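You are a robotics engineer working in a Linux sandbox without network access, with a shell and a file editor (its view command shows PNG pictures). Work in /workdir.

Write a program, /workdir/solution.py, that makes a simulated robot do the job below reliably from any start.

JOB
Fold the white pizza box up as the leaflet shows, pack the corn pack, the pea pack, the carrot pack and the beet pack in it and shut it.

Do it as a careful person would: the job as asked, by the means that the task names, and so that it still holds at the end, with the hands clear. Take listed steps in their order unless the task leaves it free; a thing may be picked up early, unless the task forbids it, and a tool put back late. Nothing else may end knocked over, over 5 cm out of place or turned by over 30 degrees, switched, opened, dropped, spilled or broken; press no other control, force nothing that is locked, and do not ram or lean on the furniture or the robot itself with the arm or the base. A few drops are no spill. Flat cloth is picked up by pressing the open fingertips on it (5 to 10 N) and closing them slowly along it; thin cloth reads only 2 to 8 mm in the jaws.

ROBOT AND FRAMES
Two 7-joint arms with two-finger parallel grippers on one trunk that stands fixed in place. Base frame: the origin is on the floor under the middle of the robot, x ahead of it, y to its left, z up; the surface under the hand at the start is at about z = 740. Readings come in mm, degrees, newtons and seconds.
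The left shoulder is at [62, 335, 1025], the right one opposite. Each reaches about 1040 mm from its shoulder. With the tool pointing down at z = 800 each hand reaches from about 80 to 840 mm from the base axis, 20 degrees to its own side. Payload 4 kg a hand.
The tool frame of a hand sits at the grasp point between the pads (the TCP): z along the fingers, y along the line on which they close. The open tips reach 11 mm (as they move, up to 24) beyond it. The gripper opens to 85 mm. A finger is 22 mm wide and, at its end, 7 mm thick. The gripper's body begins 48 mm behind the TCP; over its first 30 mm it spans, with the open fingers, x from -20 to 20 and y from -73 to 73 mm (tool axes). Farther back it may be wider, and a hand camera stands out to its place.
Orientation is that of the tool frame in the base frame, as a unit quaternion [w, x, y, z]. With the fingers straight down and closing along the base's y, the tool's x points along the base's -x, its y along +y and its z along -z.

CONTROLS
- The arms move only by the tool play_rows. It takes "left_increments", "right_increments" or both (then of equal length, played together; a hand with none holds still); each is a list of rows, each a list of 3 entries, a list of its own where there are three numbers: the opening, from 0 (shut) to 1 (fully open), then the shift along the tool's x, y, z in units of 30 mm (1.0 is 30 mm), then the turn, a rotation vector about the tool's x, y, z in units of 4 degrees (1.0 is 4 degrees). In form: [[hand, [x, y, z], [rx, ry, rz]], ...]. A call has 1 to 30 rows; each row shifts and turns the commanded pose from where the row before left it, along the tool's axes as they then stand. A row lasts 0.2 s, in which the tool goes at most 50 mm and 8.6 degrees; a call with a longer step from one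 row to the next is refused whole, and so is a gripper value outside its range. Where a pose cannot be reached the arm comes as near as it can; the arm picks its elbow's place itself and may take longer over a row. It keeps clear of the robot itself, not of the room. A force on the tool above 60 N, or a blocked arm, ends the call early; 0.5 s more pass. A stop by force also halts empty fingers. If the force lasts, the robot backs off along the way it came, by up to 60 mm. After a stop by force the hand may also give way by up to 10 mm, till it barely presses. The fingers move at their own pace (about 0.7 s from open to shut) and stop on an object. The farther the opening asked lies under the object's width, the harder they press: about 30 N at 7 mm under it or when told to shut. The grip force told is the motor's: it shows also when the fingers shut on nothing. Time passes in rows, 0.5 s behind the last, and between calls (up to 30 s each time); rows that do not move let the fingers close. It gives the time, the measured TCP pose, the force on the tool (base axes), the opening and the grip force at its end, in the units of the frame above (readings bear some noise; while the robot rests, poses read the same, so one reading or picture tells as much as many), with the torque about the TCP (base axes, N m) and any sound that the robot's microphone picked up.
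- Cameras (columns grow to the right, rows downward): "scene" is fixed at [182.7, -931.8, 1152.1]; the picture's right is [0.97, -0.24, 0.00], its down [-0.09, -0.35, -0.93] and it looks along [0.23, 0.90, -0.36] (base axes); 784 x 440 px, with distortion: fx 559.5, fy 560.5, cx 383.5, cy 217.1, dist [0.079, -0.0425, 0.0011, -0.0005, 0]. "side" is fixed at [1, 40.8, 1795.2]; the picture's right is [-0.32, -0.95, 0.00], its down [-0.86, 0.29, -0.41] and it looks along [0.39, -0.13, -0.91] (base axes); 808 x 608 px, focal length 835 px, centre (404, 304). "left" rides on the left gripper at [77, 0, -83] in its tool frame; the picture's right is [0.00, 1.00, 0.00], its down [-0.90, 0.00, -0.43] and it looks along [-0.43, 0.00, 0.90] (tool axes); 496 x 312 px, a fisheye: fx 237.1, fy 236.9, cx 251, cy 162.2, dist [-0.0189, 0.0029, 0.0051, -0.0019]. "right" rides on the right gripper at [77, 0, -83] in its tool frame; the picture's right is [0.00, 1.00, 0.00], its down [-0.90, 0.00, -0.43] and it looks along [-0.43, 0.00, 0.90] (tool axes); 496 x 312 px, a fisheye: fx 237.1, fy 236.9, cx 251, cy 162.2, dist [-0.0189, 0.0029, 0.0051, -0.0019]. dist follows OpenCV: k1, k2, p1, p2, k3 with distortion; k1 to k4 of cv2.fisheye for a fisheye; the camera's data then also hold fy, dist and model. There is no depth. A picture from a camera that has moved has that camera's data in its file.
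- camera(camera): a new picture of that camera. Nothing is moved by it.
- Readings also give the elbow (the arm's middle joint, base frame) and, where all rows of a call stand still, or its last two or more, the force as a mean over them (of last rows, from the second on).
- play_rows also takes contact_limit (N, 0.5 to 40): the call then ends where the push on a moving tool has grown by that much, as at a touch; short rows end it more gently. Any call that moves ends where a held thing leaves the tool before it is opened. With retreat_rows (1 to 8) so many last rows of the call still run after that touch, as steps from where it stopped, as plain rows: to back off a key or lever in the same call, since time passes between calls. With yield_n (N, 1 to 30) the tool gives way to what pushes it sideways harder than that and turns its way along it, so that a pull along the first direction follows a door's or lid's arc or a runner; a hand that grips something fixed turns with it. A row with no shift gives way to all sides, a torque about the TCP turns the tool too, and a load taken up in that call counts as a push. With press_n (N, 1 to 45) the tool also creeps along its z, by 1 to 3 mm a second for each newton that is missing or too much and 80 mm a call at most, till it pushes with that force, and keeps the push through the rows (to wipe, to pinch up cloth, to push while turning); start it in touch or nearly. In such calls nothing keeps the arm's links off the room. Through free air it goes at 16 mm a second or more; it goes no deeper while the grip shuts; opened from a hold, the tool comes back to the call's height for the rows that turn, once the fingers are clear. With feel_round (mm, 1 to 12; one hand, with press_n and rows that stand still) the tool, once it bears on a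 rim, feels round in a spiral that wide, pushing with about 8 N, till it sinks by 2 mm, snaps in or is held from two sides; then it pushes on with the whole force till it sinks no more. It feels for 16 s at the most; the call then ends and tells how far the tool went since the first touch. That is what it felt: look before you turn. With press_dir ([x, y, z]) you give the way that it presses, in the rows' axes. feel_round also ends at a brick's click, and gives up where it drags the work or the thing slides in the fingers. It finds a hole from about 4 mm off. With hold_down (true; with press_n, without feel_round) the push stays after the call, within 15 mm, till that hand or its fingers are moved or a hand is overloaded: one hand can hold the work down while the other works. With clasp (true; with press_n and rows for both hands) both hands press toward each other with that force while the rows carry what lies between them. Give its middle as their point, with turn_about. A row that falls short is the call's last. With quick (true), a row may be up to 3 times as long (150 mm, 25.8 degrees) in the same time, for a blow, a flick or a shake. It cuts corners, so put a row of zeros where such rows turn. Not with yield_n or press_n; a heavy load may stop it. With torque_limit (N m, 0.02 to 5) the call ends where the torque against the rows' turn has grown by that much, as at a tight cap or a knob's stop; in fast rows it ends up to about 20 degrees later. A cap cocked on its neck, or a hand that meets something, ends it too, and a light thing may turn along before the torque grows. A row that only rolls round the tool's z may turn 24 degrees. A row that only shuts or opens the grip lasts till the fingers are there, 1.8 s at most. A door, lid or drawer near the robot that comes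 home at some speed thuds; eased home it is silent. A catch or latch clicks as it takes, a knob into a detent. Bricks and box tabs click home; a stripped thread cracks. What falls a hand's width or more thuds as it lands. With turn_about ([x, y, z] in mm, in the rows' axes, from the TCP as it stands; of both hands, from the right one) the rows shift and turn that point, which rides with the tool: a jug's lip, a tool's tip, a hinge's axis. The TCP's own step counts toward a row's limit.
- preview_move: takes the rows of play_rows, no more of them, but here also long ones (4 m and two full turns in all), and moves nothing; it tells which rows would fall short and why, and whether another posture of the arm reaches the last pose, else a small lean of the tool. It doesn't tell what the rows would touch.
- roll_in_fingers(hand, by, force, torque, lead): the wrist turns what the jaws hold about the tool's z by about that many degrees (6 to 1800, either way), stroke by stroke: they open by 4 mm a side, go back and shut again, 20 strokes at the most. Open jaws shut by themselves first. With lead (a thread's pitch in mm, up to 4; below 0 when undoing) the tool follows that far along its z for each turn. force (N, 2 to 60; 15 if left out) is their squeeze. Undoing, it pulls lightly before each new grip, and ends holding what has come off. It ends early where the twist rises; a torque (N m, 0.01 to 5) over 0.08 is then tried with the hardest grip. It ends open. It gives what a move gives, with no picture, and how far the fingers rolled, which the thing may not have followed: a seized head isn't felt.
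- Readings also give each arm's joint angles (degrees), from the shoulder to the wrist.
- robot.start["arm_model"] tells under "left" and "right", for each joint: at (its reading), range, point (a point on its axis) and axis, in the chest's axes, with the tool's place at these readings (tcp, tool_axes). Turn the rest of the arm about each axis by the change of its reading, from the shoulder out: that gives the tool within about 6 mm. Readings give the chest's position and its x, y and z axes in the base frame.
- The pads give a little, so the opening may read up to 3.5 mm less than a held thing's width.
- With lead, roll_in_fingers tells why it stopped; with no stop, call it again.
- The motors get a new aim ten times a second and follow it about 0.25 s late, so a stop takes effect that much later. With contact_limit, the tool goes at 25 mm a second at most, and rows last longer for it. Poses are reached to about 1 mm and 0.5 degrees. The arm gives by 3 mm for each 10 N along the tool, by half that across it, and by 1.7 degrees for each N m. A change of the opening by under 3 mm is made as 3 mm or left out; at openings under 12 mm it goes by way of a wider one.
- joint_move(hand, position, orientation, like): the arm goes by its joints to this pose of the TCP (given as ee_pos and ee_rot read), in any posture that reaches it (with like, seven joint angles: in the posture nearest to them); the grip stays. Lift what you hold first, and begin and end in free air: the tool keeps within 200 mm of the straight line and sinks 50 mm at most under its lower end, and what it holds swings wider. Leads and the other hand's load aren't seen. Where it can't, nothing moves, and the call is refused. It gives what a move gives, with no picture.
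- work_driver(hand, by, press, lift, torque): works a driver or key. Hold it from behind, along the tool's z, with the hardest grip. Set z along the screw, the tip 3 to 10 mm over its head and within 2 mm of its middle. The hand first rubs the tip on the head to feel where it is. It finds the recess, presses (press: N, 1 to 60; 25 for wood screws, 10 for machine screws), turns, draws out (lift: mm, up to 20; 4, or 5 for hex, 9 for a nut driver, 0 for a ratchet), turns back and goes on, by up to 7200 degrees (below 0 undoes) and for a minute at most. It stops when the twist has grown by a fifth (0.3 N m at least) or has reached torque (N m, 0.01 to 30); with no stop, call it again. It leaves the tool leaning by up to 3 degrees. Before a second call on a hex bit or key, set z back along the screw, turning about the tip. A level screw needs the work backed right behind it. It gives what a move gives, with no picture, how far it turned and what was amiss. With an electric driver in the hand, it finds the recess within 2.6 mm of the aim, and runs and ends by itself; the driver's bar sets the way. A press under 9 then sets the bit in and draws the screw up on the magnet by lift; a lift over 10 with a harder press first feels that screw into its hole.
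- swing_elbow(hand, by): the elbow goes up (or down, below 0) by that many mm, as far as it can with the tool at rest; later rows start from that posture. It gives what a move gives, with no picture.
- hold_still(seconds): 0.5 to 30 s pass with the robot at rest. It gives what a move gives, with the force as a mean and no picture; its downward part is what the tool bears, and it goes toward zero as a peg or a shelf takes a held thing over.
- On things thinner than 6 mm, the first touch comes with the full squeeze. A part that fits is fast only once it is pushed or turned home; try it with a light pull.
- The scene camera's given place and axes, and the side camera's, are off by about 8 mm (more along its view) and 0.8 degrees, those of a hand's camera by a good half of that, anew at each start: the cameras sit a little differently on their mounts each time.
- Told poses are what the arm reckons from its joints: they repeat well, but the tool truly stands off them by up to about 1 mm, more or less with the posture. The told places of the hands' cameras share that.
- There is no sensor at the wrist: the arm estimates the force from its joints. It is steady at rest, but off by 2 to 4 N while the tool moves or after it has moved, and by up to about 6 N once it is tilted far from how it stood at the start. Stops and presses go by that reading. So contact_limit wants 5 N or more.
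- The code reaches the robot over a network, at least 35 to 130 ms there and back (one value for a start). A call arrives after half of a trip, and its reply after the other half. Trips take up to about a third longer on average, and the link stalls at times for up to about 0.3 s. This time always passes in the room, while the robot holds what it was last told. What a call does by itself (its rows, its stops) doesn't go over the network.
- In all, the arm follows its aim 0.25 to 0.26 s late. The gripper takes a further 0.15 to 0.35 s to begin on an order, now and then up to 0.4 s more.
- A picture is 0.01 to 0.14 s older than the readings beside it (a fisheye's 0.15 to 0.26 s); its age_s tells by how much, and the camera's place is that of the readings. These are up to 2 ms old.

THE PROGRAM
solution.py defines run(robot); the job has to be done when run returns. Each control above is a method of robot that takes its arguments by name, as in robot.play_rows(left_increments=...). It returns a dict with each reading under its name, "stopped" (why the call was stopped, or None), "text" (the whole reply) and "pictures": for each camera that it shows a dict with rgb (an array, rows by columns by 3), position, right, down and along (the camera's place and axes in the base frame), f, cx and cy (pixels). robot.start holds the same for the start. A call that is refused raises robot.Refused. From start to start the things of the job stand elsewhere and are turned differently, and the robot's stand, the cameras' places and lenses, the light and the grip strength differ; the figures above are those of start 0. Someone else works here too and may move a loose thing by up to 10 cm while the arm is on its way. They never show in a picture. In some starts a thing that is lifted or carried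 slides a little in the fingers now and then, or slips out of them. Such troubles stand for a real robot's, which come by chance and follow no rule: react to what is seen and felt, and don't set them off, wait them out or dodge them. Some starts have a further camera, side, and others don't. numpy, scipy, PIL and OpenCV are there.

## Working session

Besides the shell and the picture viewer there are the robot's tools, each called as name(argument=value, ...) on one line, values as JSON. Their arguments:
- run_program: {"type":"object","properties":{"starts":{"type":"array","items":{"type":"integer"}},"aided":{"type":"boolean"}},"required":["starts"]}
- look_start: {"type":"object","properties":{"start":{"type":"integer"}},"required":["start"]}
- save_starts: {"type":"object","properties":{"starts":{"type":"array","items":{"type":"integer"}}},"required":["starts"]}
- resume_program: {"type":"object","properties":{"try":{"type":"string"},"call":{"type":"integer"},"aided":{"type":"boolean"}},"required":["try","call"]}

Start 0 reads:
clock: 0.0
left_ee_pos: [574.2, 413.9, 1002.2]
left_ee_rot: [0.001, -0.001, 1.0, 0.0]
left_ft_force: [0.0, 0.0, 0.0]
left_ft_torque: [0.0, 0.0, 0.0]
left_gripper_width: 85.1
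left_grasp_force: 0.1
left_joint angles: [23.9, 42.1, 66.8, 74.5, -38.1, 86.7, -141.5]
left_elbow: [325.1, 222.1, 1332.9]
right_ee_pos: [450.9, -89.5, 1041.1]
right_ee_rot: [0.0, 0.0, 1.0, 0.0]
right_ft_force: [0.0, 0.0, 0.0]
right_ft_torque: [0.0, 0.0, 0.0]
right_gripper_width: 85.1
right_grasp_force: 0.1
right_joint angles: [11.6, 24.2, -30.5, 80.3, 12.2, 78.9, 137.7]
right_elbow: [227.1, -302.2, 1409.9]
chest position: [0.2, -0.1, 1024.6]
chest axes: [[1.0, 0.0004, 0.0], [-0.0004, 1.0, 0.0], [0.0, 0.0, 1.0]]
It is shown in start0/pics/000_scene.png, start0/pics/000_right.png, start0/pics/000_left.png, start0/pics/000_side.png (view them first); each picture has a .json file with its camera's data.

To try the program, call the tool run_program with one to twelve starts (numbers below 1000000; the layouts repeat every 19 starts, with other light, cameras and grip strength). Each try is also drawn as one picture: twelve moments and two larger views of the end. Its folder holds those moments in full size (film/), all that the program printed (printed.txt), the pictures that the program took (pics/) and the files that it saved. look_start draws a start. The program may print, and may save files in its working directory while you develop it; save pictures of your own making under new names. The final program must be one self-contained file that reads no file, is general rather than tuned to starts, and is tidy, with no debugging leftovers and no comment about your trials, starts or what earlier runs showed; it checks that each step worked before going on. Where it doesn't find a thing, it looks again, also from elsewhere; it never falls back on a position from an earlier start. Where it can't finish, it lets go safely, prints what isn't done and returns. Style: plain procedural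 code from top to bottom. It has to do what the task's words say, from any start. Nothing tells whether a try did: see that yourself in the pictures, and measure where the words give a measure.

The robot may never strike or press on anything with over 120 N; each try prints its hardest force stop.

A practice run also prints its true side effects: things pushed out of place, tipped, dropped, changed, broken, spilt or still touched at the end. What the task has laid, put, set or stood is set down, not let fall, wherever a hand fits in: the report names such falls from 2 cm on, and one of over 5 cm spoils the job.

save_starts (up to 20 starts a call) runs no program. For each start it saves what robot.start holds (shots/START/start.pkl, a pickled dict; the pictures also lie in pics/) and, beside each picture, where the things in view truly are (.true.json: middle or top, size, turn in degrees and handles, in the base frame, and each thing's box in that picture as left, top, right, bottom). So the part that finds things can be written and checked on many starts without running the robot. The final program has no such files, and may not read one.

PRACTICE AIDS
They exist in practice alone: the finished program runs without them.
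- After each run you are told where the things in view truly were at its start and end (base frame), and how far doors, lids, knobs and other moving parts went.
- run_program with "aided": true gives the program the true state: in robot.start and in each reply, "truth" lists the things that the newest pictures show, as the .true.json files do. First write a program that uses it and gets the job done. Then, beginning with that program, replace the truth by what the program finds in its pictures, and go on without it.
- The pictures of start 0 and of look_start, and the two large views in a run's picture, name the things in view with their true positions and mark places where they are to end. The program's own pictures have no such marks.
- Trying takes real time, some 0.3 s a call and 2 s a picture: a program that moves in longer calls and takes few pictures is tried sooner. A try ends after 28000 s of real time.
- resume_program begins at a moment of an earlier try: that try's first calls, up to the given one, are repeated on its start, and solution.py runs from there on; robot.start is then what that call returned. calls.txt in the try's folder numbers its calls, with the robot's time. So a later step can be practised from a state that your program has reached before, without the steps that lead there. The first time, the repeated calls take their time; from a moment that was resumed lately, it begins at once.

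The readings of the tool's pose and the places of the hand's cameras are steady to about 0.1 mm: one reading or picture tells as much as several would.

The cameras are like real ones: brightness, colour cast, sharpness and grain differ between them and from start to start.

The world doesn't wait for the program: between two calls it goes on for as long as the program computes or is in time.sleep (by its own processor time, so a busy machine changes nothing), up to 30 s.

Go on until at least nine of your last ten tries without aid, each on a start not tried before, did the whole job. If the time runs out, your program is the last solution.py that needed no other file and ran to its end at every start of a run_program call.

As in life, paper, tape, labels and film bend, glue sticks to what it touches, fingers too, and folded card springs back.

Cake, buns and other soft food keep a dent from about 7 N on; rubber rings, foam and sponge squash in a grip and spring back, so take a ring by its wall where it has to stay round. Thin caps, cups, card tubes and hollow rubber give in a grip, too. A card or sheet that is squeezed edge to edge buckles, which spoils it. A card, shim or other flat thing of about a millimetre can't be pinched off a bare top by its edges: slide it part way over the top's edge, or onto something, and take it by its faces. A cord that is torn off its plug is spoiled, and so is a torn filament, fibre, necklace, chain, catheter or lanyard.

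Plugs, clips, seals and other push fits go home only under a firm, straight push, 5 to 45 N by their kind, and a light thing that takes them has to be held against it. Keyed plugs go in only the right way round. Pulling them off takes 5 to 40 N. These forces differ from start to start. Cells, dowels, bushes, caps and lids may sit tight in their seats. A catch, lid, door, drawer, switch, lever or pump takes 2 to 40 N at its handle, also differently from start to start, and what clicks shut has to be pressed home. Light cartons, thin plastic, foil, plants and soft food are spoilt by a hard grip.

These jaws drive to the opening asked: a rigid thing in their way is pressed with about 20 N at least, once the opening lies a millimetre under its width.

```bash
cd /workdir; ls -laR . | head -50; cat start0/pics/*.json; nproc; free -g; python3 -c "import cv2, scipy, numpy; print(cv2.__version__, scipy.__version__, numpy.__version__)"
```

```text
.:
total 16
drwxr-xr-x  4 agent agent 4096 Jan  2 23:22 .
drwxr-xr-x 22 root  root  4096 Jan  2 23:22 ..
drwxr-xr-x  2 agent agent 4096 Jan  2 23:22 pics
drwxr-xr-x  3 agent agent 4096 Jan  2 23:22 start0

./pics:
total 8
drwxr-xr-x 2 agent agent 4096 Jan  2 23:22 .
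drwxr-xr-x 4 agent agent 4096 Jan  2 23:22 ..

./start0:
total 12
drwxr-xr-x 3 agent agent 4096 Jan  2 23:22 .
drwxr-xr-x 4 agent agent 4096 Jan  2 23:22 ..
drwxr-xr-x 2 agent agent 4096 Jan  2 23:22 pics

./start0/pics:
total 1528
drwxr-xr-x 2 agent agent   4096 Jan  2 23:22 .
drwxr-xr-x 3 agent agent   4096 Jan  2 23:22 ..
-rw-r--r-- 1 agent agent    271 Jan  1  1970 000_left.json
-rw-r--r-- 1 agent agent 197879 Jan  1  1970 000_left.png
-rw-r--r-- 1 agent agent    270 Jan  1  1970 000_right.json
-rw-r--r-- 1 agent agent 254521 Jan  1  1970 000_right.png
-rw-r--r-- 1 agent agent    274 Jan  1  1970 000_scene.json
-rw-r--r-- 1 agent agent 420773 Jan  1  1970 000_scene.png
-rw-r--r-- 1 agent agent    194 Jan  1  1970 000_side.json
-rw-r--r-- 1 agent agent 657286 Jan  1  1970 000_side.png
{"position": [496.7, 414.1, 1085.6], "right": [-0.0022, 1.0, -0.0002], "down": [0.9014, 0.0022, 0.4331], "along": [0.4331, 0.0007, -0.9014], "f": 237.1, "cx": 251.0, "cy": 162.2, "fy": 236.9, "dist": [-0.0189, 0.0029, 0.0051, -0.0019], "model": "fisheye", "age_s": 0.175}{"position": [374.5, -88.8, 1123.3], "right": [-0.0009, 1.0, -0.0003], "down": [0.9021, 0.001, 0.4316], "along": [0.4316, 0.0002, -0.9021], "f": 237.1, "cx": 251.0, "cy": 162.2, "fy": 236.9, "dist": [-0.0189, 0.0029, 0.0051, -0.0019], "model": "fisheye", "age_s": 0.227}{"position": [182.7, -931.8, 1152.1], "right": [0.9696, -0.2447, 0.0], "down": [-0.0888, -0.3521, -0.9317], "along": [0.228, 0.9034, -0.3631], "f": 559.5, "cx": 383.5, "cy": 217.1, "fy": 560.5, "dist": [0.079, -0.0425, 0.0011, -0.0005, 0], "model": "radial", "age_s": 0.087}{"position": [1.0, 40.8, 1795.2], "right": [-0.3179, -0.9481, 0.0], "down": [-0.8642, 0.2898, -0.4113], "along": [0.3899, -0.1308, -0.9115], "f": 835.2, "cx": 404.0, "cy": 304.0, "age_s":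 0.121}2
               total        used        free      shared  buff/cache   available
Mem:               3           0           3           0           0           3
Swap:              0           0           0
4.12.0 1.16.1 2.3.5
```

View /workdir/start0/pics/000_scene.png

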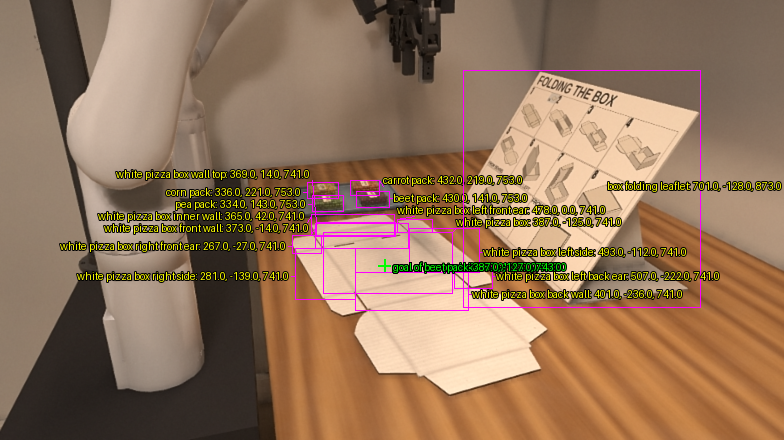

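View /workdir/start0/pics/000_side.png

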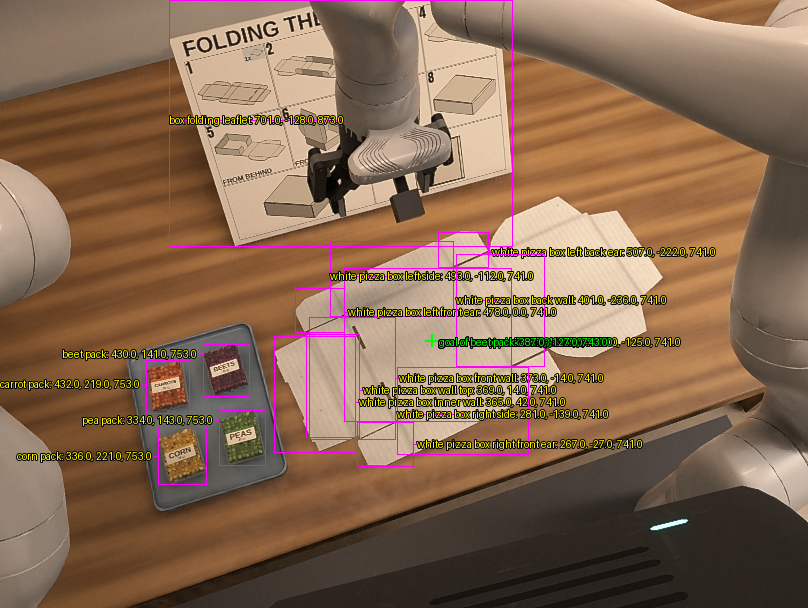

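View /workdir/start0/pics/000_left.png

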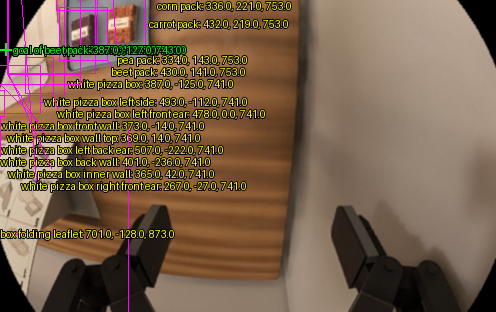

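View /workdir/start0/pics/000_right.png

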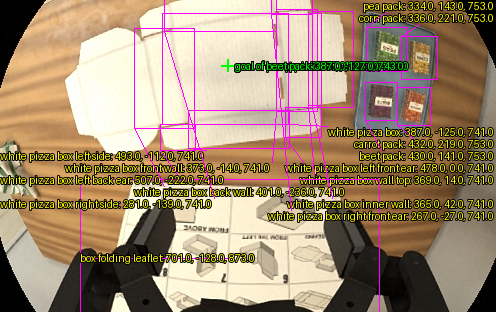

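save_starts(starts=[0,1,2,3,4,5,6,7,8,9,10,11,12,13,14,15,16,17,18])

```text
shots/0: start.pkl, pics/000_scene.true.json, pics/000_right.true.json, pics/000_left.true.json, pics/000_side.true.json
shots/1: start.pkl, pics/000_scene.true.json, pics/000_right.true.json, pics/000_left.true.json, pics/000_side.true.json
shots/2: start.pkl, pics/000_scene.true.json, pics/000_right.true.json, pics/000_left.true.json, pics/000_side.true.json
shots/3: start.pkl, pics/000_scene.true.json, pics/000_right.true.json, pics/000_left.true.json, pics/000_side.true.json
shots/4: start.pkl, pics/000_scene.true.json, pics/000_right.true.json, pics/000_left.true.json, pics/000_side.true.json
shots/5: start.pkl, pics/000_scene.true.json, pics/000_right.true.json, pics/000_left.true.json, pics/000_side.true.json
shots/6: start.pkl, pics/000_scene.true.json, pics/000_right.true.json, pics/000_left.true.json, pics/000_side.true.json
shots/7: start.pkl, pics/000_scene.true.json, pics/000_right.true.json, pics/000_left.true.json, pics/000_side.true.json
shots/8: start.pkl, pics/000_scene.true.json, pics/000_right.true.json, pics/000_left.true.json, pics/000_side.true.json
shots/9: start.pkl, pics/000_scene.true.json, pics/000_right.true.json, pics/000_left.true.json, pics/000_side.true.json
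shots/10: start.pkl, pics/000_scene.true.json, pics/000_right.true.json, pics/000_left.true.json, pics/000_side.true.json
shots/11: start.pkl, pics/000_scene.true.json, pics/000_right.true.json, pics/000_left.true.json, pics/000_side.true.json
shots/12: start.pkl, pics/000_scene.true.json, pics/000_right.true.json, pics/000_left.true.json, pics/000_side.true.json
shots/13: start.pkl, pics/000_scene.true.json, pics/000_right.true.json, pics/000_left.true.json, pics/000_side.true.json
shots/14: start.pkl, pics/000_scene.true.json, pics/000_right.true.json, pics/000_left.true.json, pics/000_side.true.json
shots/15: start.pkl, pics/000_scene.true.json, pics/000_right.true.json, pics/000_left.true.json, pics/000_side.true.json
shots/16: start.pkl, pics/000_scene.true.json, pics/000_right.true.json, pics/000_left.true.json, pics/000_side.true.json
shots/17: start.pkl, pics/000_scene.true.json, pics/000_right.true.json, pics/000_left.true.json, pics/000_side.true.json
shots/18: start.pkl, pics/000_scene.true.json, pics/000_right.true.json, pics/000_left.true.json, pics/000_side.true.json
```

```bash
cd /workdir; ls shots/0/pics; cat shots/0/pics/000_side.true.json; python3 -c "
import pickle
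d=pickle.load(open('shots/0/start.pkl','rb'))
for k,v in d.items():
    if k=='pictures':
        for c,p in v.items(): print(c,{a:(b if a!='rgb' else b.shape) for a,b in p.items()})
    else: print(k,v)
"
```

```text
000_left.json
000_left.png
000_left.true.json
000_right.json
000_right.png
000_right.true.json
000_scene.json
000_scene.png
000_scene.true.json
000_side.json
000_side.png
000_side.true.json
{"time_s": 0.0, "things": [{"name": "white pizza box", "centre": [387.0, -125.0, 741.0], "size": [163.0, 173.0, 3.0], "yaw": -173.0, "tilt": 0, "foot_top_z": [740.0, 743.0], "box": [344, 268, 511, 421]}, {"name": "corn pack", "centre": [336.0, 221.0, 753.0], "size": [47.0, 61.0, 18.0], "yaw": -88.0, "tilt": 0, "foot_top_z": [744.0, 762.0], "box": [158, 427, 206, 484]}, {"name": "white pizza box inside", "top": [387.0, -127.0, 743.0], "size": [136.0, 136.0], "yaw": -173.0}, {"name": "pea pack", "centre": [334.0, 143.0, 753.0], "size": [47.0, 61.0, 18.0], "yaw": -93.0, "tilt": 0, "foot_top_z": [744.0, 762.0], "box": [219, 410, 265, 465]}, {"name": "carrot pack", "centre": [432.0, 219.0, 753.0], "size": [47.0, 61.0, 18.0], "yaw": -95.0, "tilt": 0, "foot_top_z": [744.0, 762.0], "box": [146, 360, 189, 413]}, {"name": "beet pack", "centre": [430.0, 141.0, 753.0], "size": [47.0, 61.0, 18.0], "yaw": -89.0, "tilt": 0, "foot_top_z": [744.0, 762.0], "box": [203, 344, 249, 396]}, {"name": "white pizza box left side", "centre": [493.0, -112.0, 741.0], "moves": "turns", "axis": [0.13, -0.99, 0.0], "pivot": [468.0, -115.0, 741.0], "now": -0.0, "shut_open": [90.0, 0.0], "box": [330, 241, 453, 316]}, {"name": "white pizza box left front ear", "centre": [478.0, 0.0, 741.0], "handles": [[465.0, 21.0, 741.0]], "moves": "turns", "axis": [0.99, 0.13, 0.0], "pivot": [483.0, -29.0, 741.0], "now":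 -0.0, "shut_open": [90.0, 0.0], "box": [295, 288, 344, 332]}, {"name": "white pizza box front wall", "centre": [373.0, -14.0, 741.0], "moves": "turns", "axis": [0.99, 0.13, 0.0], "pivot": [376.0, -39.0, 741.0], "now": -0.0, "shut_open": [90.0, 0.0], "box": [309, 317, 395, 439]}, {"name": "white pizza box wall top", "centre": [369.0, 14.0, 741.0], "moves": "turns", "axis": [0.99, 0.13, 0.0], "pivot": [369.0, 10.0, 741.0], "now": -0.0, "shut_open": [90.0, 0.0], "box": [306, 334, 359, 437]}, {"name": "box folding leaflet", "centre": [701.0, -128.0, 873.0], "size": [420.0, 193.0, 265.0], "yaw": -91.0, "tilt": 0, "foot_top_z": [740.0, 1005.0], "box": [169, 0, 512, 246]}, {"name": "white pizza box left back ear", "centre": [507.0, -222.0, 741.0], "handles": [[499.0, -244.0, 741.0]], "moves": "turns", "axis": [-0.99, -0.13, 0.0], "pivot": [504.0, -194.0, 741.0], "now": 0.0, "shut_open": [90.0, 0.0], "box": [438, 232, 488, 267]}, {"name": "white pizza box back wall", "centre": [401.0, -236.0, 741.0], "moves": "turns", "axis": [-0.99, -0.13, 0.0], "pivot": [398.0, -211.0, 741.0], "now": -0.0, "shut_open": [90.0, 0.0], "box": [456, 254, 544, 366]}, {"name": "white pizza box inner wall", "centre": [365.0, 42.0, 741.0], "handles": [[363.0, 58.0, 741.0]], "moves": "turns", "axis": [0.99, 0.13, 0.0], "pivot": [369.0, 17.0, 741.0], "now": 0.0, "shut_open": [90.0, 0.0], "box": [274, 336, 355, 452]}, {"name": "white pizza box right side", "centre": [281.0, -139.0, 741.0], "moves": "turns", "axis": [-0.13, 0.99, 0.0], "pivot": [306.0, -136.0, 741.0], "now": -0.0, "shut_open": [90.0, 0.0], "box": [397, 367, 528, 454]}, {"name": "white pizza box right front ear", "centre": [267.0, -27.0, 741.0], "handles": [[268.0, -4.0, 741.0]], "moves": "turns", "axis": [0.99, 0.13, 0.0], "pivot": [270.0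, -56.0, 741.0], "now": -0.0, "shut_open": [90.0, 0.0], "box": [357, 422, 413, 466]}]}stopped None
text clock: 0.0
left_ee_pos: [574.2, 413.9, 1002.2]
left_ee_rot: [0.001, -0.001, 1.0, 0.0]
left_ft_force: [0.0, 0.0, 0.0]
left_ft_torque: [0.0, 0.0, 0.0]
left_gripper_width: 85.1
left_grasp_force: 0.1
left_joint angles: [23.9, 42.1, 66.8, 74.5, -38.1, 86.7, -141.5]
left_elbow: [325.1, 222.1, 1332.9]
right_ee_pos: [450.9, -89.5, 1041.1]
right_ee_rot: [0.0, 0.0, 1.0, 0.0]
right_ft_force: [0.0, 0.0, 0.0]
right_ft_torque: [0.0, 0.0, 0.0]
right_gripper_width: 85.1
right_grasp_force: 0.1
right_joint angles: [11.6, 24.2, -30.5, 80.3, 12.2, 78.9, 137.7]
right_elbow: [227.1, -302.2, 1409.9]
chest position: [0.2, -0.1, 1024.6]
chest axes: [[1.0, 0.0004, 0.0], [-0.0004, 1.0, 0.0], [0.0, 0.0, 1.0]]
clock 0.0
left_ee_pos [574.2, 413.9, 1002.2]
left_ee_rot [0.001, -0.001, 1.0, 0.0]
left_ft_force [0.0, 0.0, 0.0]
left_ft_torque [0.0, 0.0, 0.0]
left_gripper_width 85.1
left_grasp_force 0.1
left_joint angles [23.9, 42.1, 66.8, 74.5, -38.1, 86.7, -141.5]
left_elbow [325.1, 222.1, 1332.9]
right_ee_pos [450.9, -89.5, 1041.1]
right_ee_rot [0.0, 0.0, 1.0, 0.0]
right_ft_force [0.0, 0.0, 0.0]
right_ft_torque [0.0, 0.0, 0.0]
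right_gripper_width 85.1
right_grasp_force 0.1
right_joint angles [11.6, 24.2, -30.5, 80.3, 12.2, 78.9, 137.7]
right_elbow [227.1, -302.2, 1409.9]
chest position [0.2, -0.1, 1024.6]
chest axes [[1.0, 0.0004, 0.0], [-0.0004, 1.0, 0.0], [0.0, 0.0, 1.0]]
scene {'position': array([ 182.7, -931.8, 1152.1]), 'right': array([ 0.9696, -0.2447,  0.    ]), 'down': array([-0.0888, -0.3521, -0.9317]), 'along': array([ 0.228 ,  0.9034, -0.3631]), 'f': 559.5, 'cx': 383.5, 'cy': 217.1, 'fy': 560.5, 'dist': array([ 0.079 , -0.0425,  0.0011, -0.0005,  0.    ]), 'model': 'radial', 'age_s': 0.087, 'rgb': (440, 784, 3)}
right {'position': array([ 374.5,  -88.8, 1123.3]), 'right': array([-9.e-04,  1.e+00, -3.e-04]), 'down': array([0.9021, 0.001 , 0.4316]), 'along': array([ 4.316e-01,  2.000e-04, -9.021e-01]), 'f': 237.1, 'cx': 251.0, 'cy': 162.2, 'fy': 236.9, 'dist': array([-0.0189,  0.0029,  0.0051, -0.0019]), 'model': 'fisheye', 'age_s': 0.227, 'rgb': (312, 496, 3)}
left {'position': array([ 496.7,  414.1, 1085.6]), 'right': array([-2.2e-03,  1.0e+00, -2.0e-04]), 'down': array([0.9014, 0.0022, 0.4331]), 'along': array([ 4.331e-01,  7.000e-04, -9.014e-01]), 'f': 237.1, 'cx': 251.0, 'cy': 162.2, 'fy': 236.9, 'dist': array([-0.0189,  0.0029,  0.0051, -0.0019]), 'model': 'fisheye', 'age_s': 0.175, 'rgb': (312, 496, 3)}
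side {'position': array([1.0000e+00, 4.0800e+01, 1.7952e+03]), 'right': array([-0.3179, -0.9481,  0.    ]), 'down': array([-0.8642,  0.2898, -0.4113]), 'along': array([ 0.3899, -0.1308, -0.9115]), 'f': 835.2, 'cx': 404.0, 'cy': 304.0, 'age_s': 0.121, 'rgb': (608, 808, 3)}
arm_model {'left': {'at': [23.93, 42.08, 66.78, 74.48, -38.11, 86.75, -141.54], 'range': [[-175.0, 175.0], [-126.0, 126.0], [-175.0, 175.0], [2.0, 145.0], [-175.0, 175.0], [-117.0, 117.0], [-175.0, 175.0]], 'point': [[60.0, 330.0, -128.4], [62.2, 334.9, 0.0], [193.6, 283.6, 156.2], [325.4, 222.3, 308.4], [491.1, 347.9, 292.8], [574.0, 413.7, 286.9], [574.3, 413.6, 119.4]], 'axis': [[0.0, 0.0, -1.0], [0.4057, 0.914, 0.0], [0.6125, -0.2718, 0.7423], [-0.4635, 0.6371, 0.6158], [0.7809, 0.6222, -0.0559], [-0.6232, 0.7821, -0.0006], [0.001, 0.0001, -1.0]], 'slides': [False, False, False, False, False, False, False], 'tcp': [574.4, 413.6, -22.6], 'tool_axes': [[-1.0, -0.0016, -0.001], [-0.0016, 1.0, 0.0001], [0.001, 0.0001, -1.0]]}, 'right': {'at': [11.61, 24.17, -30.52, 80.27, 12.22, 78.87, 137.74], 'range': [[-175.0, 175.0], [-126.0, 126.0], [-175.0, 175.0], [2.0, 145.0], [-175.0, 175.0], [-117.0, 117.0], [-175.0, 175.0]], 'point': [[60.0, -330.0, -128.4], [61.1, -335.3, 0.0], [146.7, -324.2, 191.9], [227.1, -302.1, 385.2], [374.4, -159.7, 346.2], [451.2, -89.7, 325.7], [451.0, -89.5, 158.2]], 'axis': [[0.0, 0.0, 1.0], [-0.2012, 0.9796, 0.0], [-0.4011, -0.0824, -0.9123], [-0.6271, 0.7507, 0.2079], [-0.7259, -0.66, 0.1935], [-0.6727, 0.7399, 0.0003], [0.0004, 0.0001, 1.0]], 'slides': [False, False, False, False, False, False, False], 'tcp': [451.0, -89.6, 16.2], 'tool_axes': [[-1.0, -0.0003, 0.0004], [-0.0003, 1.0, -0.0001], [-0.0004, -0.0001, -1.0]]}}
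```

```bash
cd /workdir; cat > tr.py <<'E'
import json,glob,pickle
for s in range(19):
    T={}
    for f in glob.glob(f'shots/{s}/pics/*.true.json'):
        for t in json.load(open(f))['things']: T[t['name']]=t
    d=pickle.load(open(f'shots/{s}/start.pkl','rb'))
    b=T['white pizza box']; l=T['box folding leaflet']
    print(s,'box',b['centre'],b['size'],b['yaw'],b['foot_top_z'],'leaf',l['centre'],l['yaw'],l['size'], 'chest',d['chest position'], list(d['pictures']))
    print('    ',[(n[:4],T[n]['centre'],T[n]['size'],T[n]['yaw']) for n in T if n.endswith('pack')])
    print('    ',d['left_ee_pos'],d['right_ee_pos'],d['pictures']['scene']['position'], [n for n in T if not n.startswith('white pizza box') and not n.endswith('pack')])
    if s==0: print(list(T))
E
python3 tr.py
```

```text
0 box [387.0, -125.0, 741.0] [163.0, 173.0, 3.0] -173.0 [740.0, 743.0] leaf [701.0, -128.0, 873.0] -91.0 [420.0, 193.0, 265.0] chest [0.2, -0.1, 1024.6] ['scene', 'right', 'left', 'side']
     [('corn', [336.0, 221.0, 753.0], [47.0, 61.0, 18.0], -88.0), ('pea ', [334.0, 143.0, 753.0], [47.0, 61.0, 18.0], -93.0), ('carr', [432.0, 219.0, 753.0], [47.0, 61.0, 18.0], -95.0), ('beet', [430.0, 141.0, 753.0], [47.0, 61.0, 18.0], -89.0)]
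     [574.2, 413.9, 1002.2] [450.9, -89.5, 1041.1] [ 182.7 -931.8 1152.1] ['box folding leaflet']
['white pizza box', 'corn pack', 'white pizza box inside', 'pea pack', 'carrot pack', 'beet pack', 'white pizza box left side', 'white pizza box left front ear', 'white pizza box front wall', 'white pizza box wall top', 'box folding leaflet', 'white pizza box left back ear', 'white pizza box back wall', 'white pizza box inner wall', 'white pizza box right side', 'white pizza box right front ear']
1 box [394.0, -196.0, 741.0] [163.0, 173.0, 3.0] 175.0 [740.0, 743.0] leaf [699.0, -209.0, 873.0] -73.0 [420.0, 193.0, 265.0] chest [-0.1, 0.0, 1024.9] ['scene', 'right', 'left', 'side']
     [('corn', [385.0, 170.0, 753.0], [47.0, 61.0, 18.0], 55.0), ('pea ', [433.0, 232.0, 753.0], [47.0, 61.0, 18.0], 50.0), ('carr', [309.0, 230.0, 753.0], [47.0, 61.0, 18.0], 48.0), ('beet', [358.0, 291.0, 753.0], [47.0, 61.0, 18.0], 54.0)]
     [456.8, 294.7, 1048.8] [534.8, -96.1, 981.1] [  331.6 -1322.8  1268. ] ['box folding leaflet', 'pack tray']
2 box [448.0, -135.0, 741.0] [163.0, 173.0, 3.0] 141.0 [740.0, 743.0] leaf [763.0, -211.0, 873.0] -98.0 [420.0, 193.0, 265.0] chest [0.0, -0.1, 1024.6] ['scene', 'right', 'left', 'side']
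     [('corn', [497.0, 144.0, 753.0], [47.0, 61.0, 18.0], 98.0), ('pea ', [490.0, 222.0, 753.0], [47.0, 61.0, 18.0], 93.0), ('carr', [402.0, 136.0, 753.0], [47.0, 61.0, 18.0], 91.0), ('beet', [395.0, 214.0, 753.0], [47.0, 61.0, 18.0], 97.0)]
     [538.7, 320.9, 1000.6] [513.2, -179.1, 1043.6] [ 154.7 -880.2 1090.5] ['pack tray', 'box folding leaflet']Traceback (most recent call last):
  File "/workdir/tr.py", line 7, in <module>
    b=T['white pizza box']; l=T['box folding leaflet']
                              ~^^^^^^^^^^^^^^^^^^^^^^^
KeyError: 'box folding leaflet'
```

```bash
cd /workdir; python3 -c "
from PIL import Image
W=Image.new('RGB',(404*5,304*4))
for s in range(19):
    W.paste(Image.open(f'shots/{s}/pics/000_side.png').resize((404,304)),(404*(s%5),304*(s//5)))
W.save('m_side.png')
W=Image.new('RGB',(490*4,275*5))
for s in range(19):
    W.paste(Image.open(f'shots/{s}/pics/000_scene.png').resize((490,275)),(490*(s%4),275*(s//4)))
W.save('m_scene.png')
"
```

```text
(no output)
```

View /workdir/m_side.png

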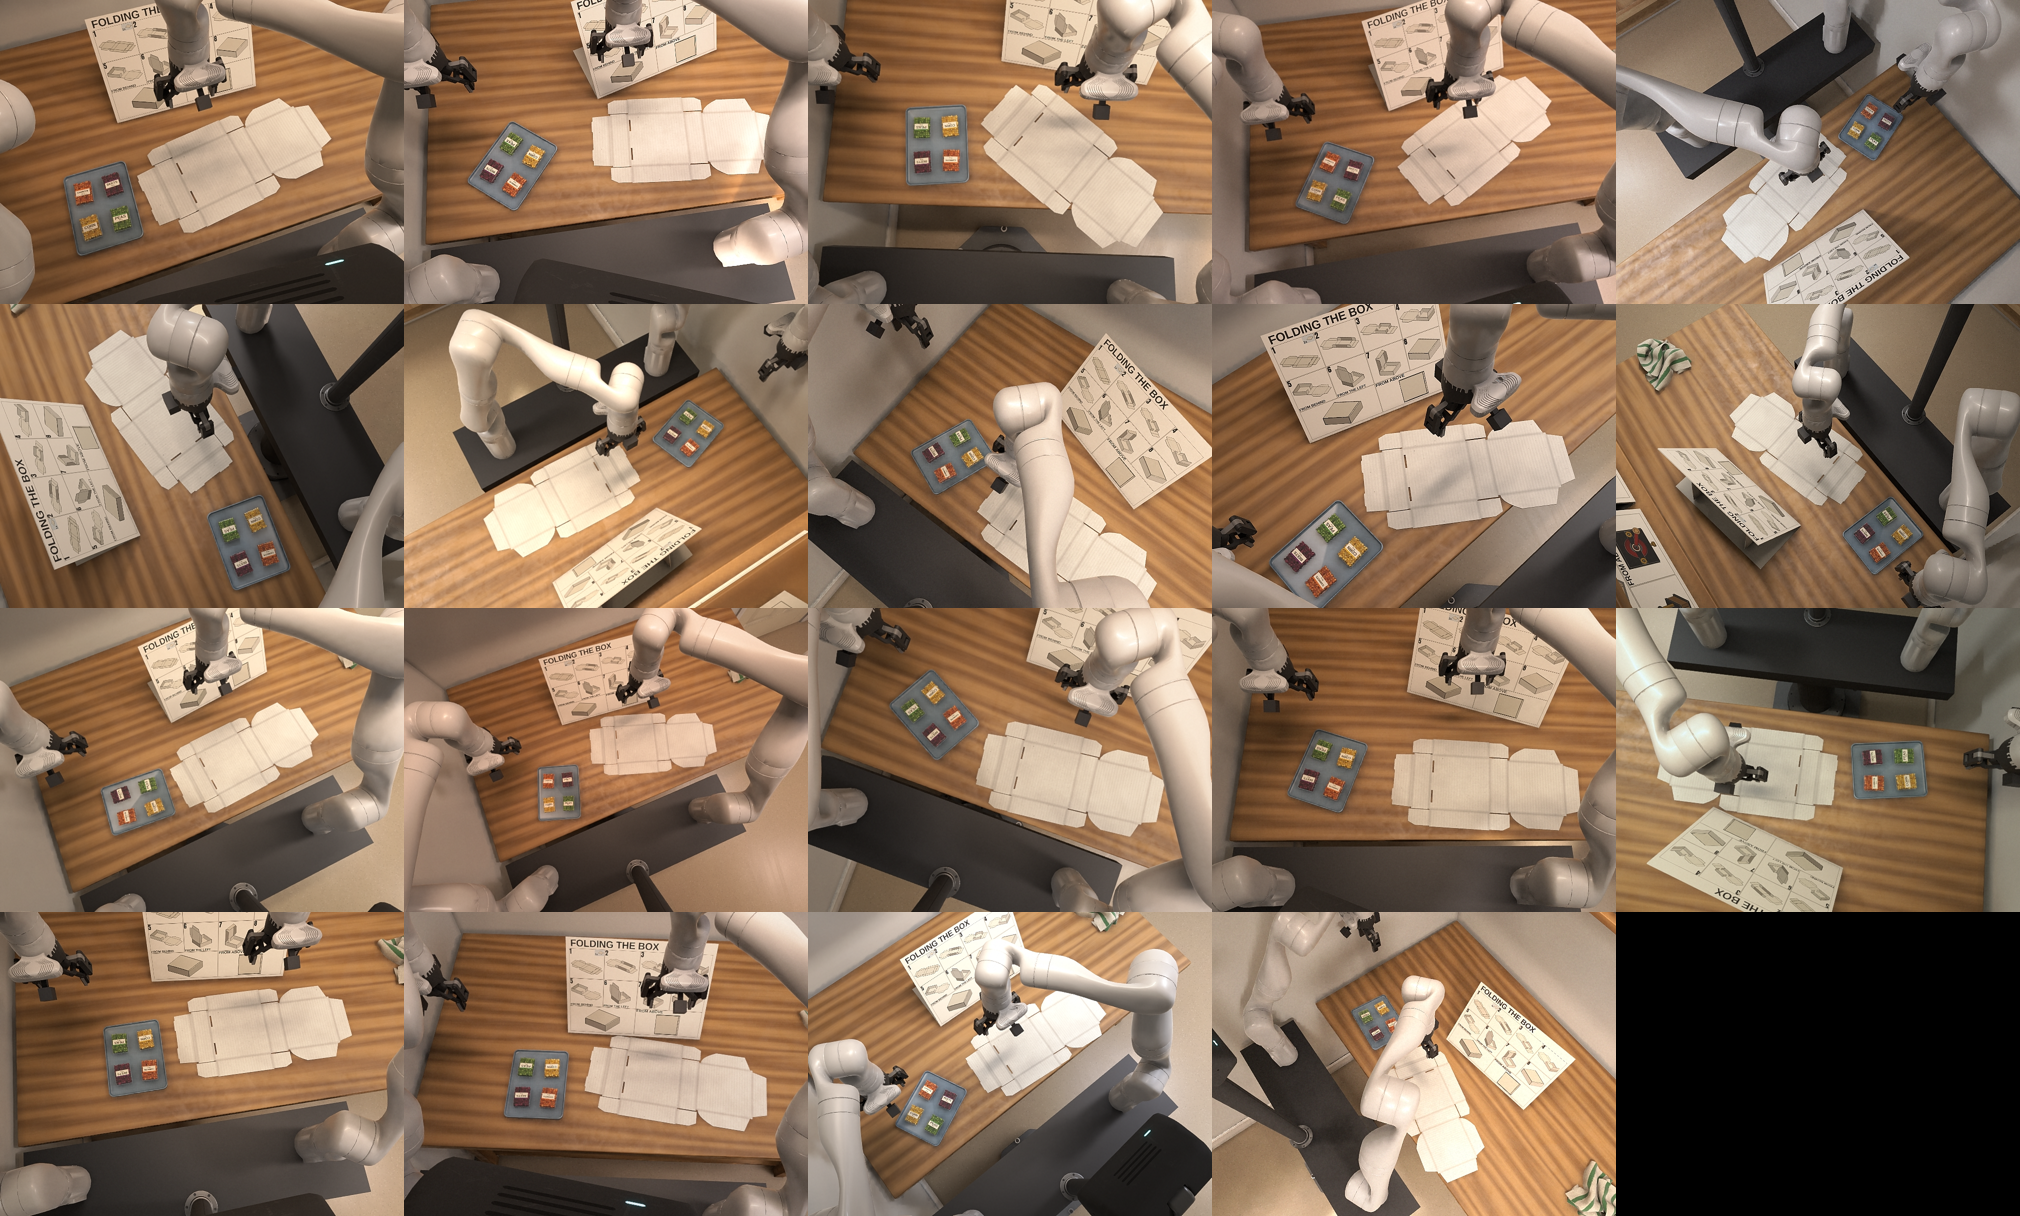

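```bash
cd /workdir; cat > tr.py <<'E'
import json,glob,pickle
import numpy as np
P={}
for s in range(19):
    T={}
    for f in glob.glob(f'shots/{s}/pics/*.true.json'):
        for t in json.load(open(f))['things']: T[t['name']]=t
    d=pickle.load(open(f'shots/{s}/start.pkl','rb'))
    b=T['white pizza box']; l=T.get('box folding leaflet',dict(centre=0,yaw=0))
    print(s,'box',b['centre'],b['yaw'],'leaf',l['centre'],l['yaw'],'tray',T.get('pack tray',{}).get('centre'),T.get('pack tray',{}).get('size'),T.get('pack tray',{}).get('yaw'))
    print('    ',[(n[:4],T[n]['centre'][:2],T[n]['yaw']) for n in T if n.endswith('pack')], [n for n in T if not n.startswith('white pizza box') and not n.endswith('pack') and n not in ('pack tray','box folding leaflet')])
    a=np.radians(b['yaw']); R=np.array([[np.cos(a),np.sin(a),0],[-np.sin(a),np.cos(a),0],[0,0,1]])
    for n,t in T.items():
        if 'pivot' in t:
            P.setdefault(n,[]).append(np.r_[R@(np.array(t['centre'])-b['centre']),R@(np.array(t['pivot'])-b['centre']),R@t['axis'],R@(np.array(t.get('handles',[b['centre']])[0])-b['centre']),t['shut_open']])
np.set_printoptions(suppress=True,precision=1,linewidth=200)
for n in P: print(n,len(P[n]),np.mean(P[n],0))
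E
python3 tr.py
python3 -c "
from PIL import Image
Image.open('shots/8/pics/000_side.png').resize((1616,1216),Image.LANCZOS).save('a.png')"
```

```text
0 box [387.0, -125.0, 741.0] -173.0 leaf [701.0, -128.0, 873.0] -91.0 tray None None None
     [('corn', [336.0, 221.0], -88.0), ('pea ', [334.0, 143.0], -93.0), ('carr', [432.0, 219.0], -95.0), ('beet', [430.0, 141.0], -89.0)] []
1 box [394.0, -196.0, 741.0] 175.0 leaf [699.0, -209.0, 873.0] -73.0 tray [371.0, 231.0, 745.0] [170.0, 220.0, 11.0] 52.0
     [('corn', [385.0, 170.0], 55.0), ('pea ', [433.0, 232.0], 50.0), ('carr', [309.0, 230.0], 48.0), ('beet', [358.0, 291.0], 54.0)] []
2 box [448.0, -135.0, 741.0] 141.0 leaf [763.0, -211.0, 873.0] -98.0 tray [446.0, 179.0, 745.0] [170.0, 220.0, 11.0] 95.0
     [('corn', [497.0, 144.0], 98.0), ('pea ', [490.0, 222.0], 93.0), ('carr', [402.0, 136.0], 91.0), ('beet', [395.0, 214.0], 97.0)] []
3 box [442.0, -176.0, 741.0] -150.0 leaf 0 0 tray [394.0, 218.0, 745.0] [170.0, 220.0, 11.0] -118.0
     [('corn', [370.0, 275.0], -115.0), ('pea ', [333.0, 207.0], -120.0), ('carr', [455.0, 230.0], -122.0), ('beet', [418.0, 161.0], -116.0)] []
4 box [426.0, -132.0, 741.0] -169.0 leaf 0 0 tray [430.0, 218.0, 745.0] [170.0, 220.0, 11.0] 18.0
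     [('corn', [408.0, 160.0], 21.0), ('pea ', [482.0, 185.0], 16.0), ('carr', [378.0, 251.0], 14.0), ('beet', [452.0, 276.0], 20.0)] []
5 box [419.0, -124.0, 741.0] -167.0 leaf 0 0 tray [363.0, 267.0, 745.0] [170.0, 220.0, 11.0] -5.0
     [('corn', [320.0, 223.0], -2.0), ('pea ', [397.0, 216.0], -7.0), ('carr', [328.0, 318.0], -9.0), ('beet', [406.0, 312.0], -3.0)] []
6 box [337.0, -162.0, 741.0] 178.0 leaf [643.0, -182.0, 873.0] -85.0 tray [357.0, 272.0, 745.0] [170.0, 220.0, 11.0] -162.0
     [('corn', [379.0, 330.0], -159.0), ('pea ', [305.0, 305.0], -164.0), ('carr', [409.0, 239.0], -166.0), ('beet', [335.0, 214.0], -160.0)] []
7 box [341.0, -147.0, 741.0] -180.0 leaf 0 0 tray [360.0, 213.0, 745.0] [170.0, 220.0, 11.0] 68.0
     [('corn', [390.0, 159.0], 71.0), ('pea ', [419.0, 232.0], 66.0), ('carr', [301.0, 195.0], 64.0), ('beet', [330.0, 267.0], 70.0)] []
8 box [462.0, -112.0, 741.0] 147.0 leaf 0 0 tray [480.0, 226.0, 745.0] [170.0, 220.0, 11.0] 4.0
     [('corn', [445.0, 175.0], 7.0), ('pea ', [523.0, 181.0], 2.0), ('carr', [438.0, 271.0], 0.0), ('beet', [516.0, 277.0], 6.0)] []
9 box [350.0, -94.0, 741.0] -165.0 leaf [660.0, -98.0, 873.0] -79.0 tray None None None
     [('corn', [276.0, 314.0], -86.0), ('pea ', [277.0, 236.0], -91.0), ('carr', [372.0, 315.0], -93.0), ('beet', [373.0, 237.0], -87.0)] []
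10 box [355.0, -150.0, 741.0] -177.0 leaf [694.0, -229.0, 873.0] -84.0 tray [363.0, 187.0, 745.0] [170.0, 220.0, 11.0] -5.0
     [('corn', [320.0, 143.0], -2.0), ('pea ', [398.0, 136.0], -7.0), ('carr', [329.0, 238.0], -9.0), ('beet', [407.0, 231.0], -3.0)] []
11 box [415.0, -205.0, 741.0] 161.0 leaf [686.0, -164.0, 873.0] -96.0 tray [347.0, 171.0, 745.0] [170.0, 220.0, 11.0] -109.0
     [('corn', [314.0, 223.0], -106.0), ('pea ', [289.0, 149.0], -111.0), ('carr', [405.0, 193.0], -113.0), ('beet', [380.0, 119.0], -107.0)] []
12 box [334.0, -168.0, 741.0] -173.0 leaf [729.0, -208.0, 873.0] -89.0 tray [386.0, 198.0, 745.0] [170.0, 220.0, 11.0] 151.0
     [('corn', [443.0, 222.0], 154.0), ('pea ', [375.0, 259.0], 149.0), ('carr', [397.0, 138.0], 147.0), ('beet', [328.0, 175.0], 153.0)] []
13 box [343.0, -165.0, 741.0] 176.0 leaf [669.0, -239.0, 873.0] -107.0 tray [383.0, 218.0, 745.0] [170.0, 220.0, 11.0] 72.0
     [('corn', [417.0, 166.0], 75.0), ('pea ', [441.0, 240.0], 70.0), ('carr', [325.0, 196.0], 68.0), ('beet', [350.0, 270.0], 74.0)] []
14 box [483.0, -72.0, 741.0] 180.0 leaf [762.0, -56.0, 873.0] -107.0 tray None None None
     [('corn', [463.0, 331.0], -167.0), ('pea ', [386.0, 318.0], -172.0), ('carr', [478.0, 237.0], -174.0), ('beet', [401.0, 224.0], -168.0)] []
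15 box [423.0, -194.0, 741.0] 179.0 leaf [705.0, -169.0, 873.0] -96.0 tray [389.0, 129.0, 745.0] [170.0, 220.0, 11.0] 90.0
     [('corn', [437.0, 90.0], 93.0), ('pea ', [437.0, 168.0], 88.0), ('carr', [341.0, 90.0], 86.0), ('beet', [341.0, 168.0], 92.0)] []
16 box [458.0, -164.0, 741.0] 172.0 leaf [698.0, -111.0, 873.0] -91.0 tray [427.0, 177.0, 745.0] [170.0, 220.0, 11.0] 90.0
     [('corn', [475.0, 138.0], 93.0), ('pea ', [475.0, 216.0], 88.0), ('carr', [379.0, 138.0], 86.0), ('beet', [379.0, 216.0], 92.0)] []
17 box [424.0, -173.0, 741.0] 174.0 leaf 0 0 tray [449.0, 209.0, 745.0] [170.0, 220.0, 11.0] -155.0
     [('corn', [464.0, 269.0], -152.0), ('pea ', [393.0, 236.0], -157.0), ('carr', [505.0, 183.0], -159.0), ('beet', [434.0, 149.0], -153.0)] []
18 box [432.0, -139.0, 741.0] 166.0 leaf 0 0 tray [457.0, 234.0, 745.0] [170.0, 220.0, 11.0] 174.0
     [('corn', [500.0, 278.0], 177.0), ('pea ', [423.0, 285.0], 172.0), ('carr', [491.0, 182.0], 170.0), ('beet', [413.0, 190.0], 176.0)] []
white pizza box left side 19 [-106.6    0.1    0.   -81.4    0.1    0.     0.     1.     0.     0.     0.     0.    90.     0. ]
white pizza box left front ear 19 [-106.6 -112.4    0.  -107.3  -83.1    0.    -1.     0.     0.   -96.5 -135.2    0.    90.     0. ]
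white pizza box front wall 19 [  -0.  -111.8    0.    -0.2  -86.7    0.    -1.     0.     0.     0.     0.     0.    90.     0. ]
white pizza box wall top 18 [  -0.1 -140.2    0.    -0.1 -136.5    0.    -1.     0.     0.     0.     0.     0.    90.     0. ]
white pizza box left back ear 17 [-106.4  111.2    0.  -107.2   83.1    0.     1.    -0.     0.   -96.4  132.7    0.    90.     0. ]
white pizza box back wall 19 [  0.1 111.8   0.    0.   86.6   0.    1.   -0.    0.    0.    0.    0.   90.    0. ]
white pizza box inner wall 16 [  -0.1 -168.2    0.    -0.2 -143.4    0.    -1.     0.     0.    -0.3 -184.6    0.    90.     0. ]
white pizza box right side 15 [106.8   0.1   0.   81.5  -0.    0.    0.   -1.    0.    0.    0.    0.   90.    0. ]
white pizza box right front ear 11 [ 106.4 -112.8    0.   107.2  -83.4    0.    -1.     0.     0.   102.2 -135.5    0.    90.     0. ]
white pizza box right back ear 3 [106.8 111.    0.  107.5  82.9   0.    1.   -0.    0.  102.5 132.8   0.   90.    0. ]
white pizza box left lid wing 4 [ -96.2  221.7    0.   -76.7  218.2    0.     0.     1.     0.  -110.5  233.3    0.    90.     0. ]
white pizza box lid 2 [ -0.4 218.    0.   -0.2 137.    0.    1.   -0.    0.    0.    0.    0.   90.    0. ]
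```

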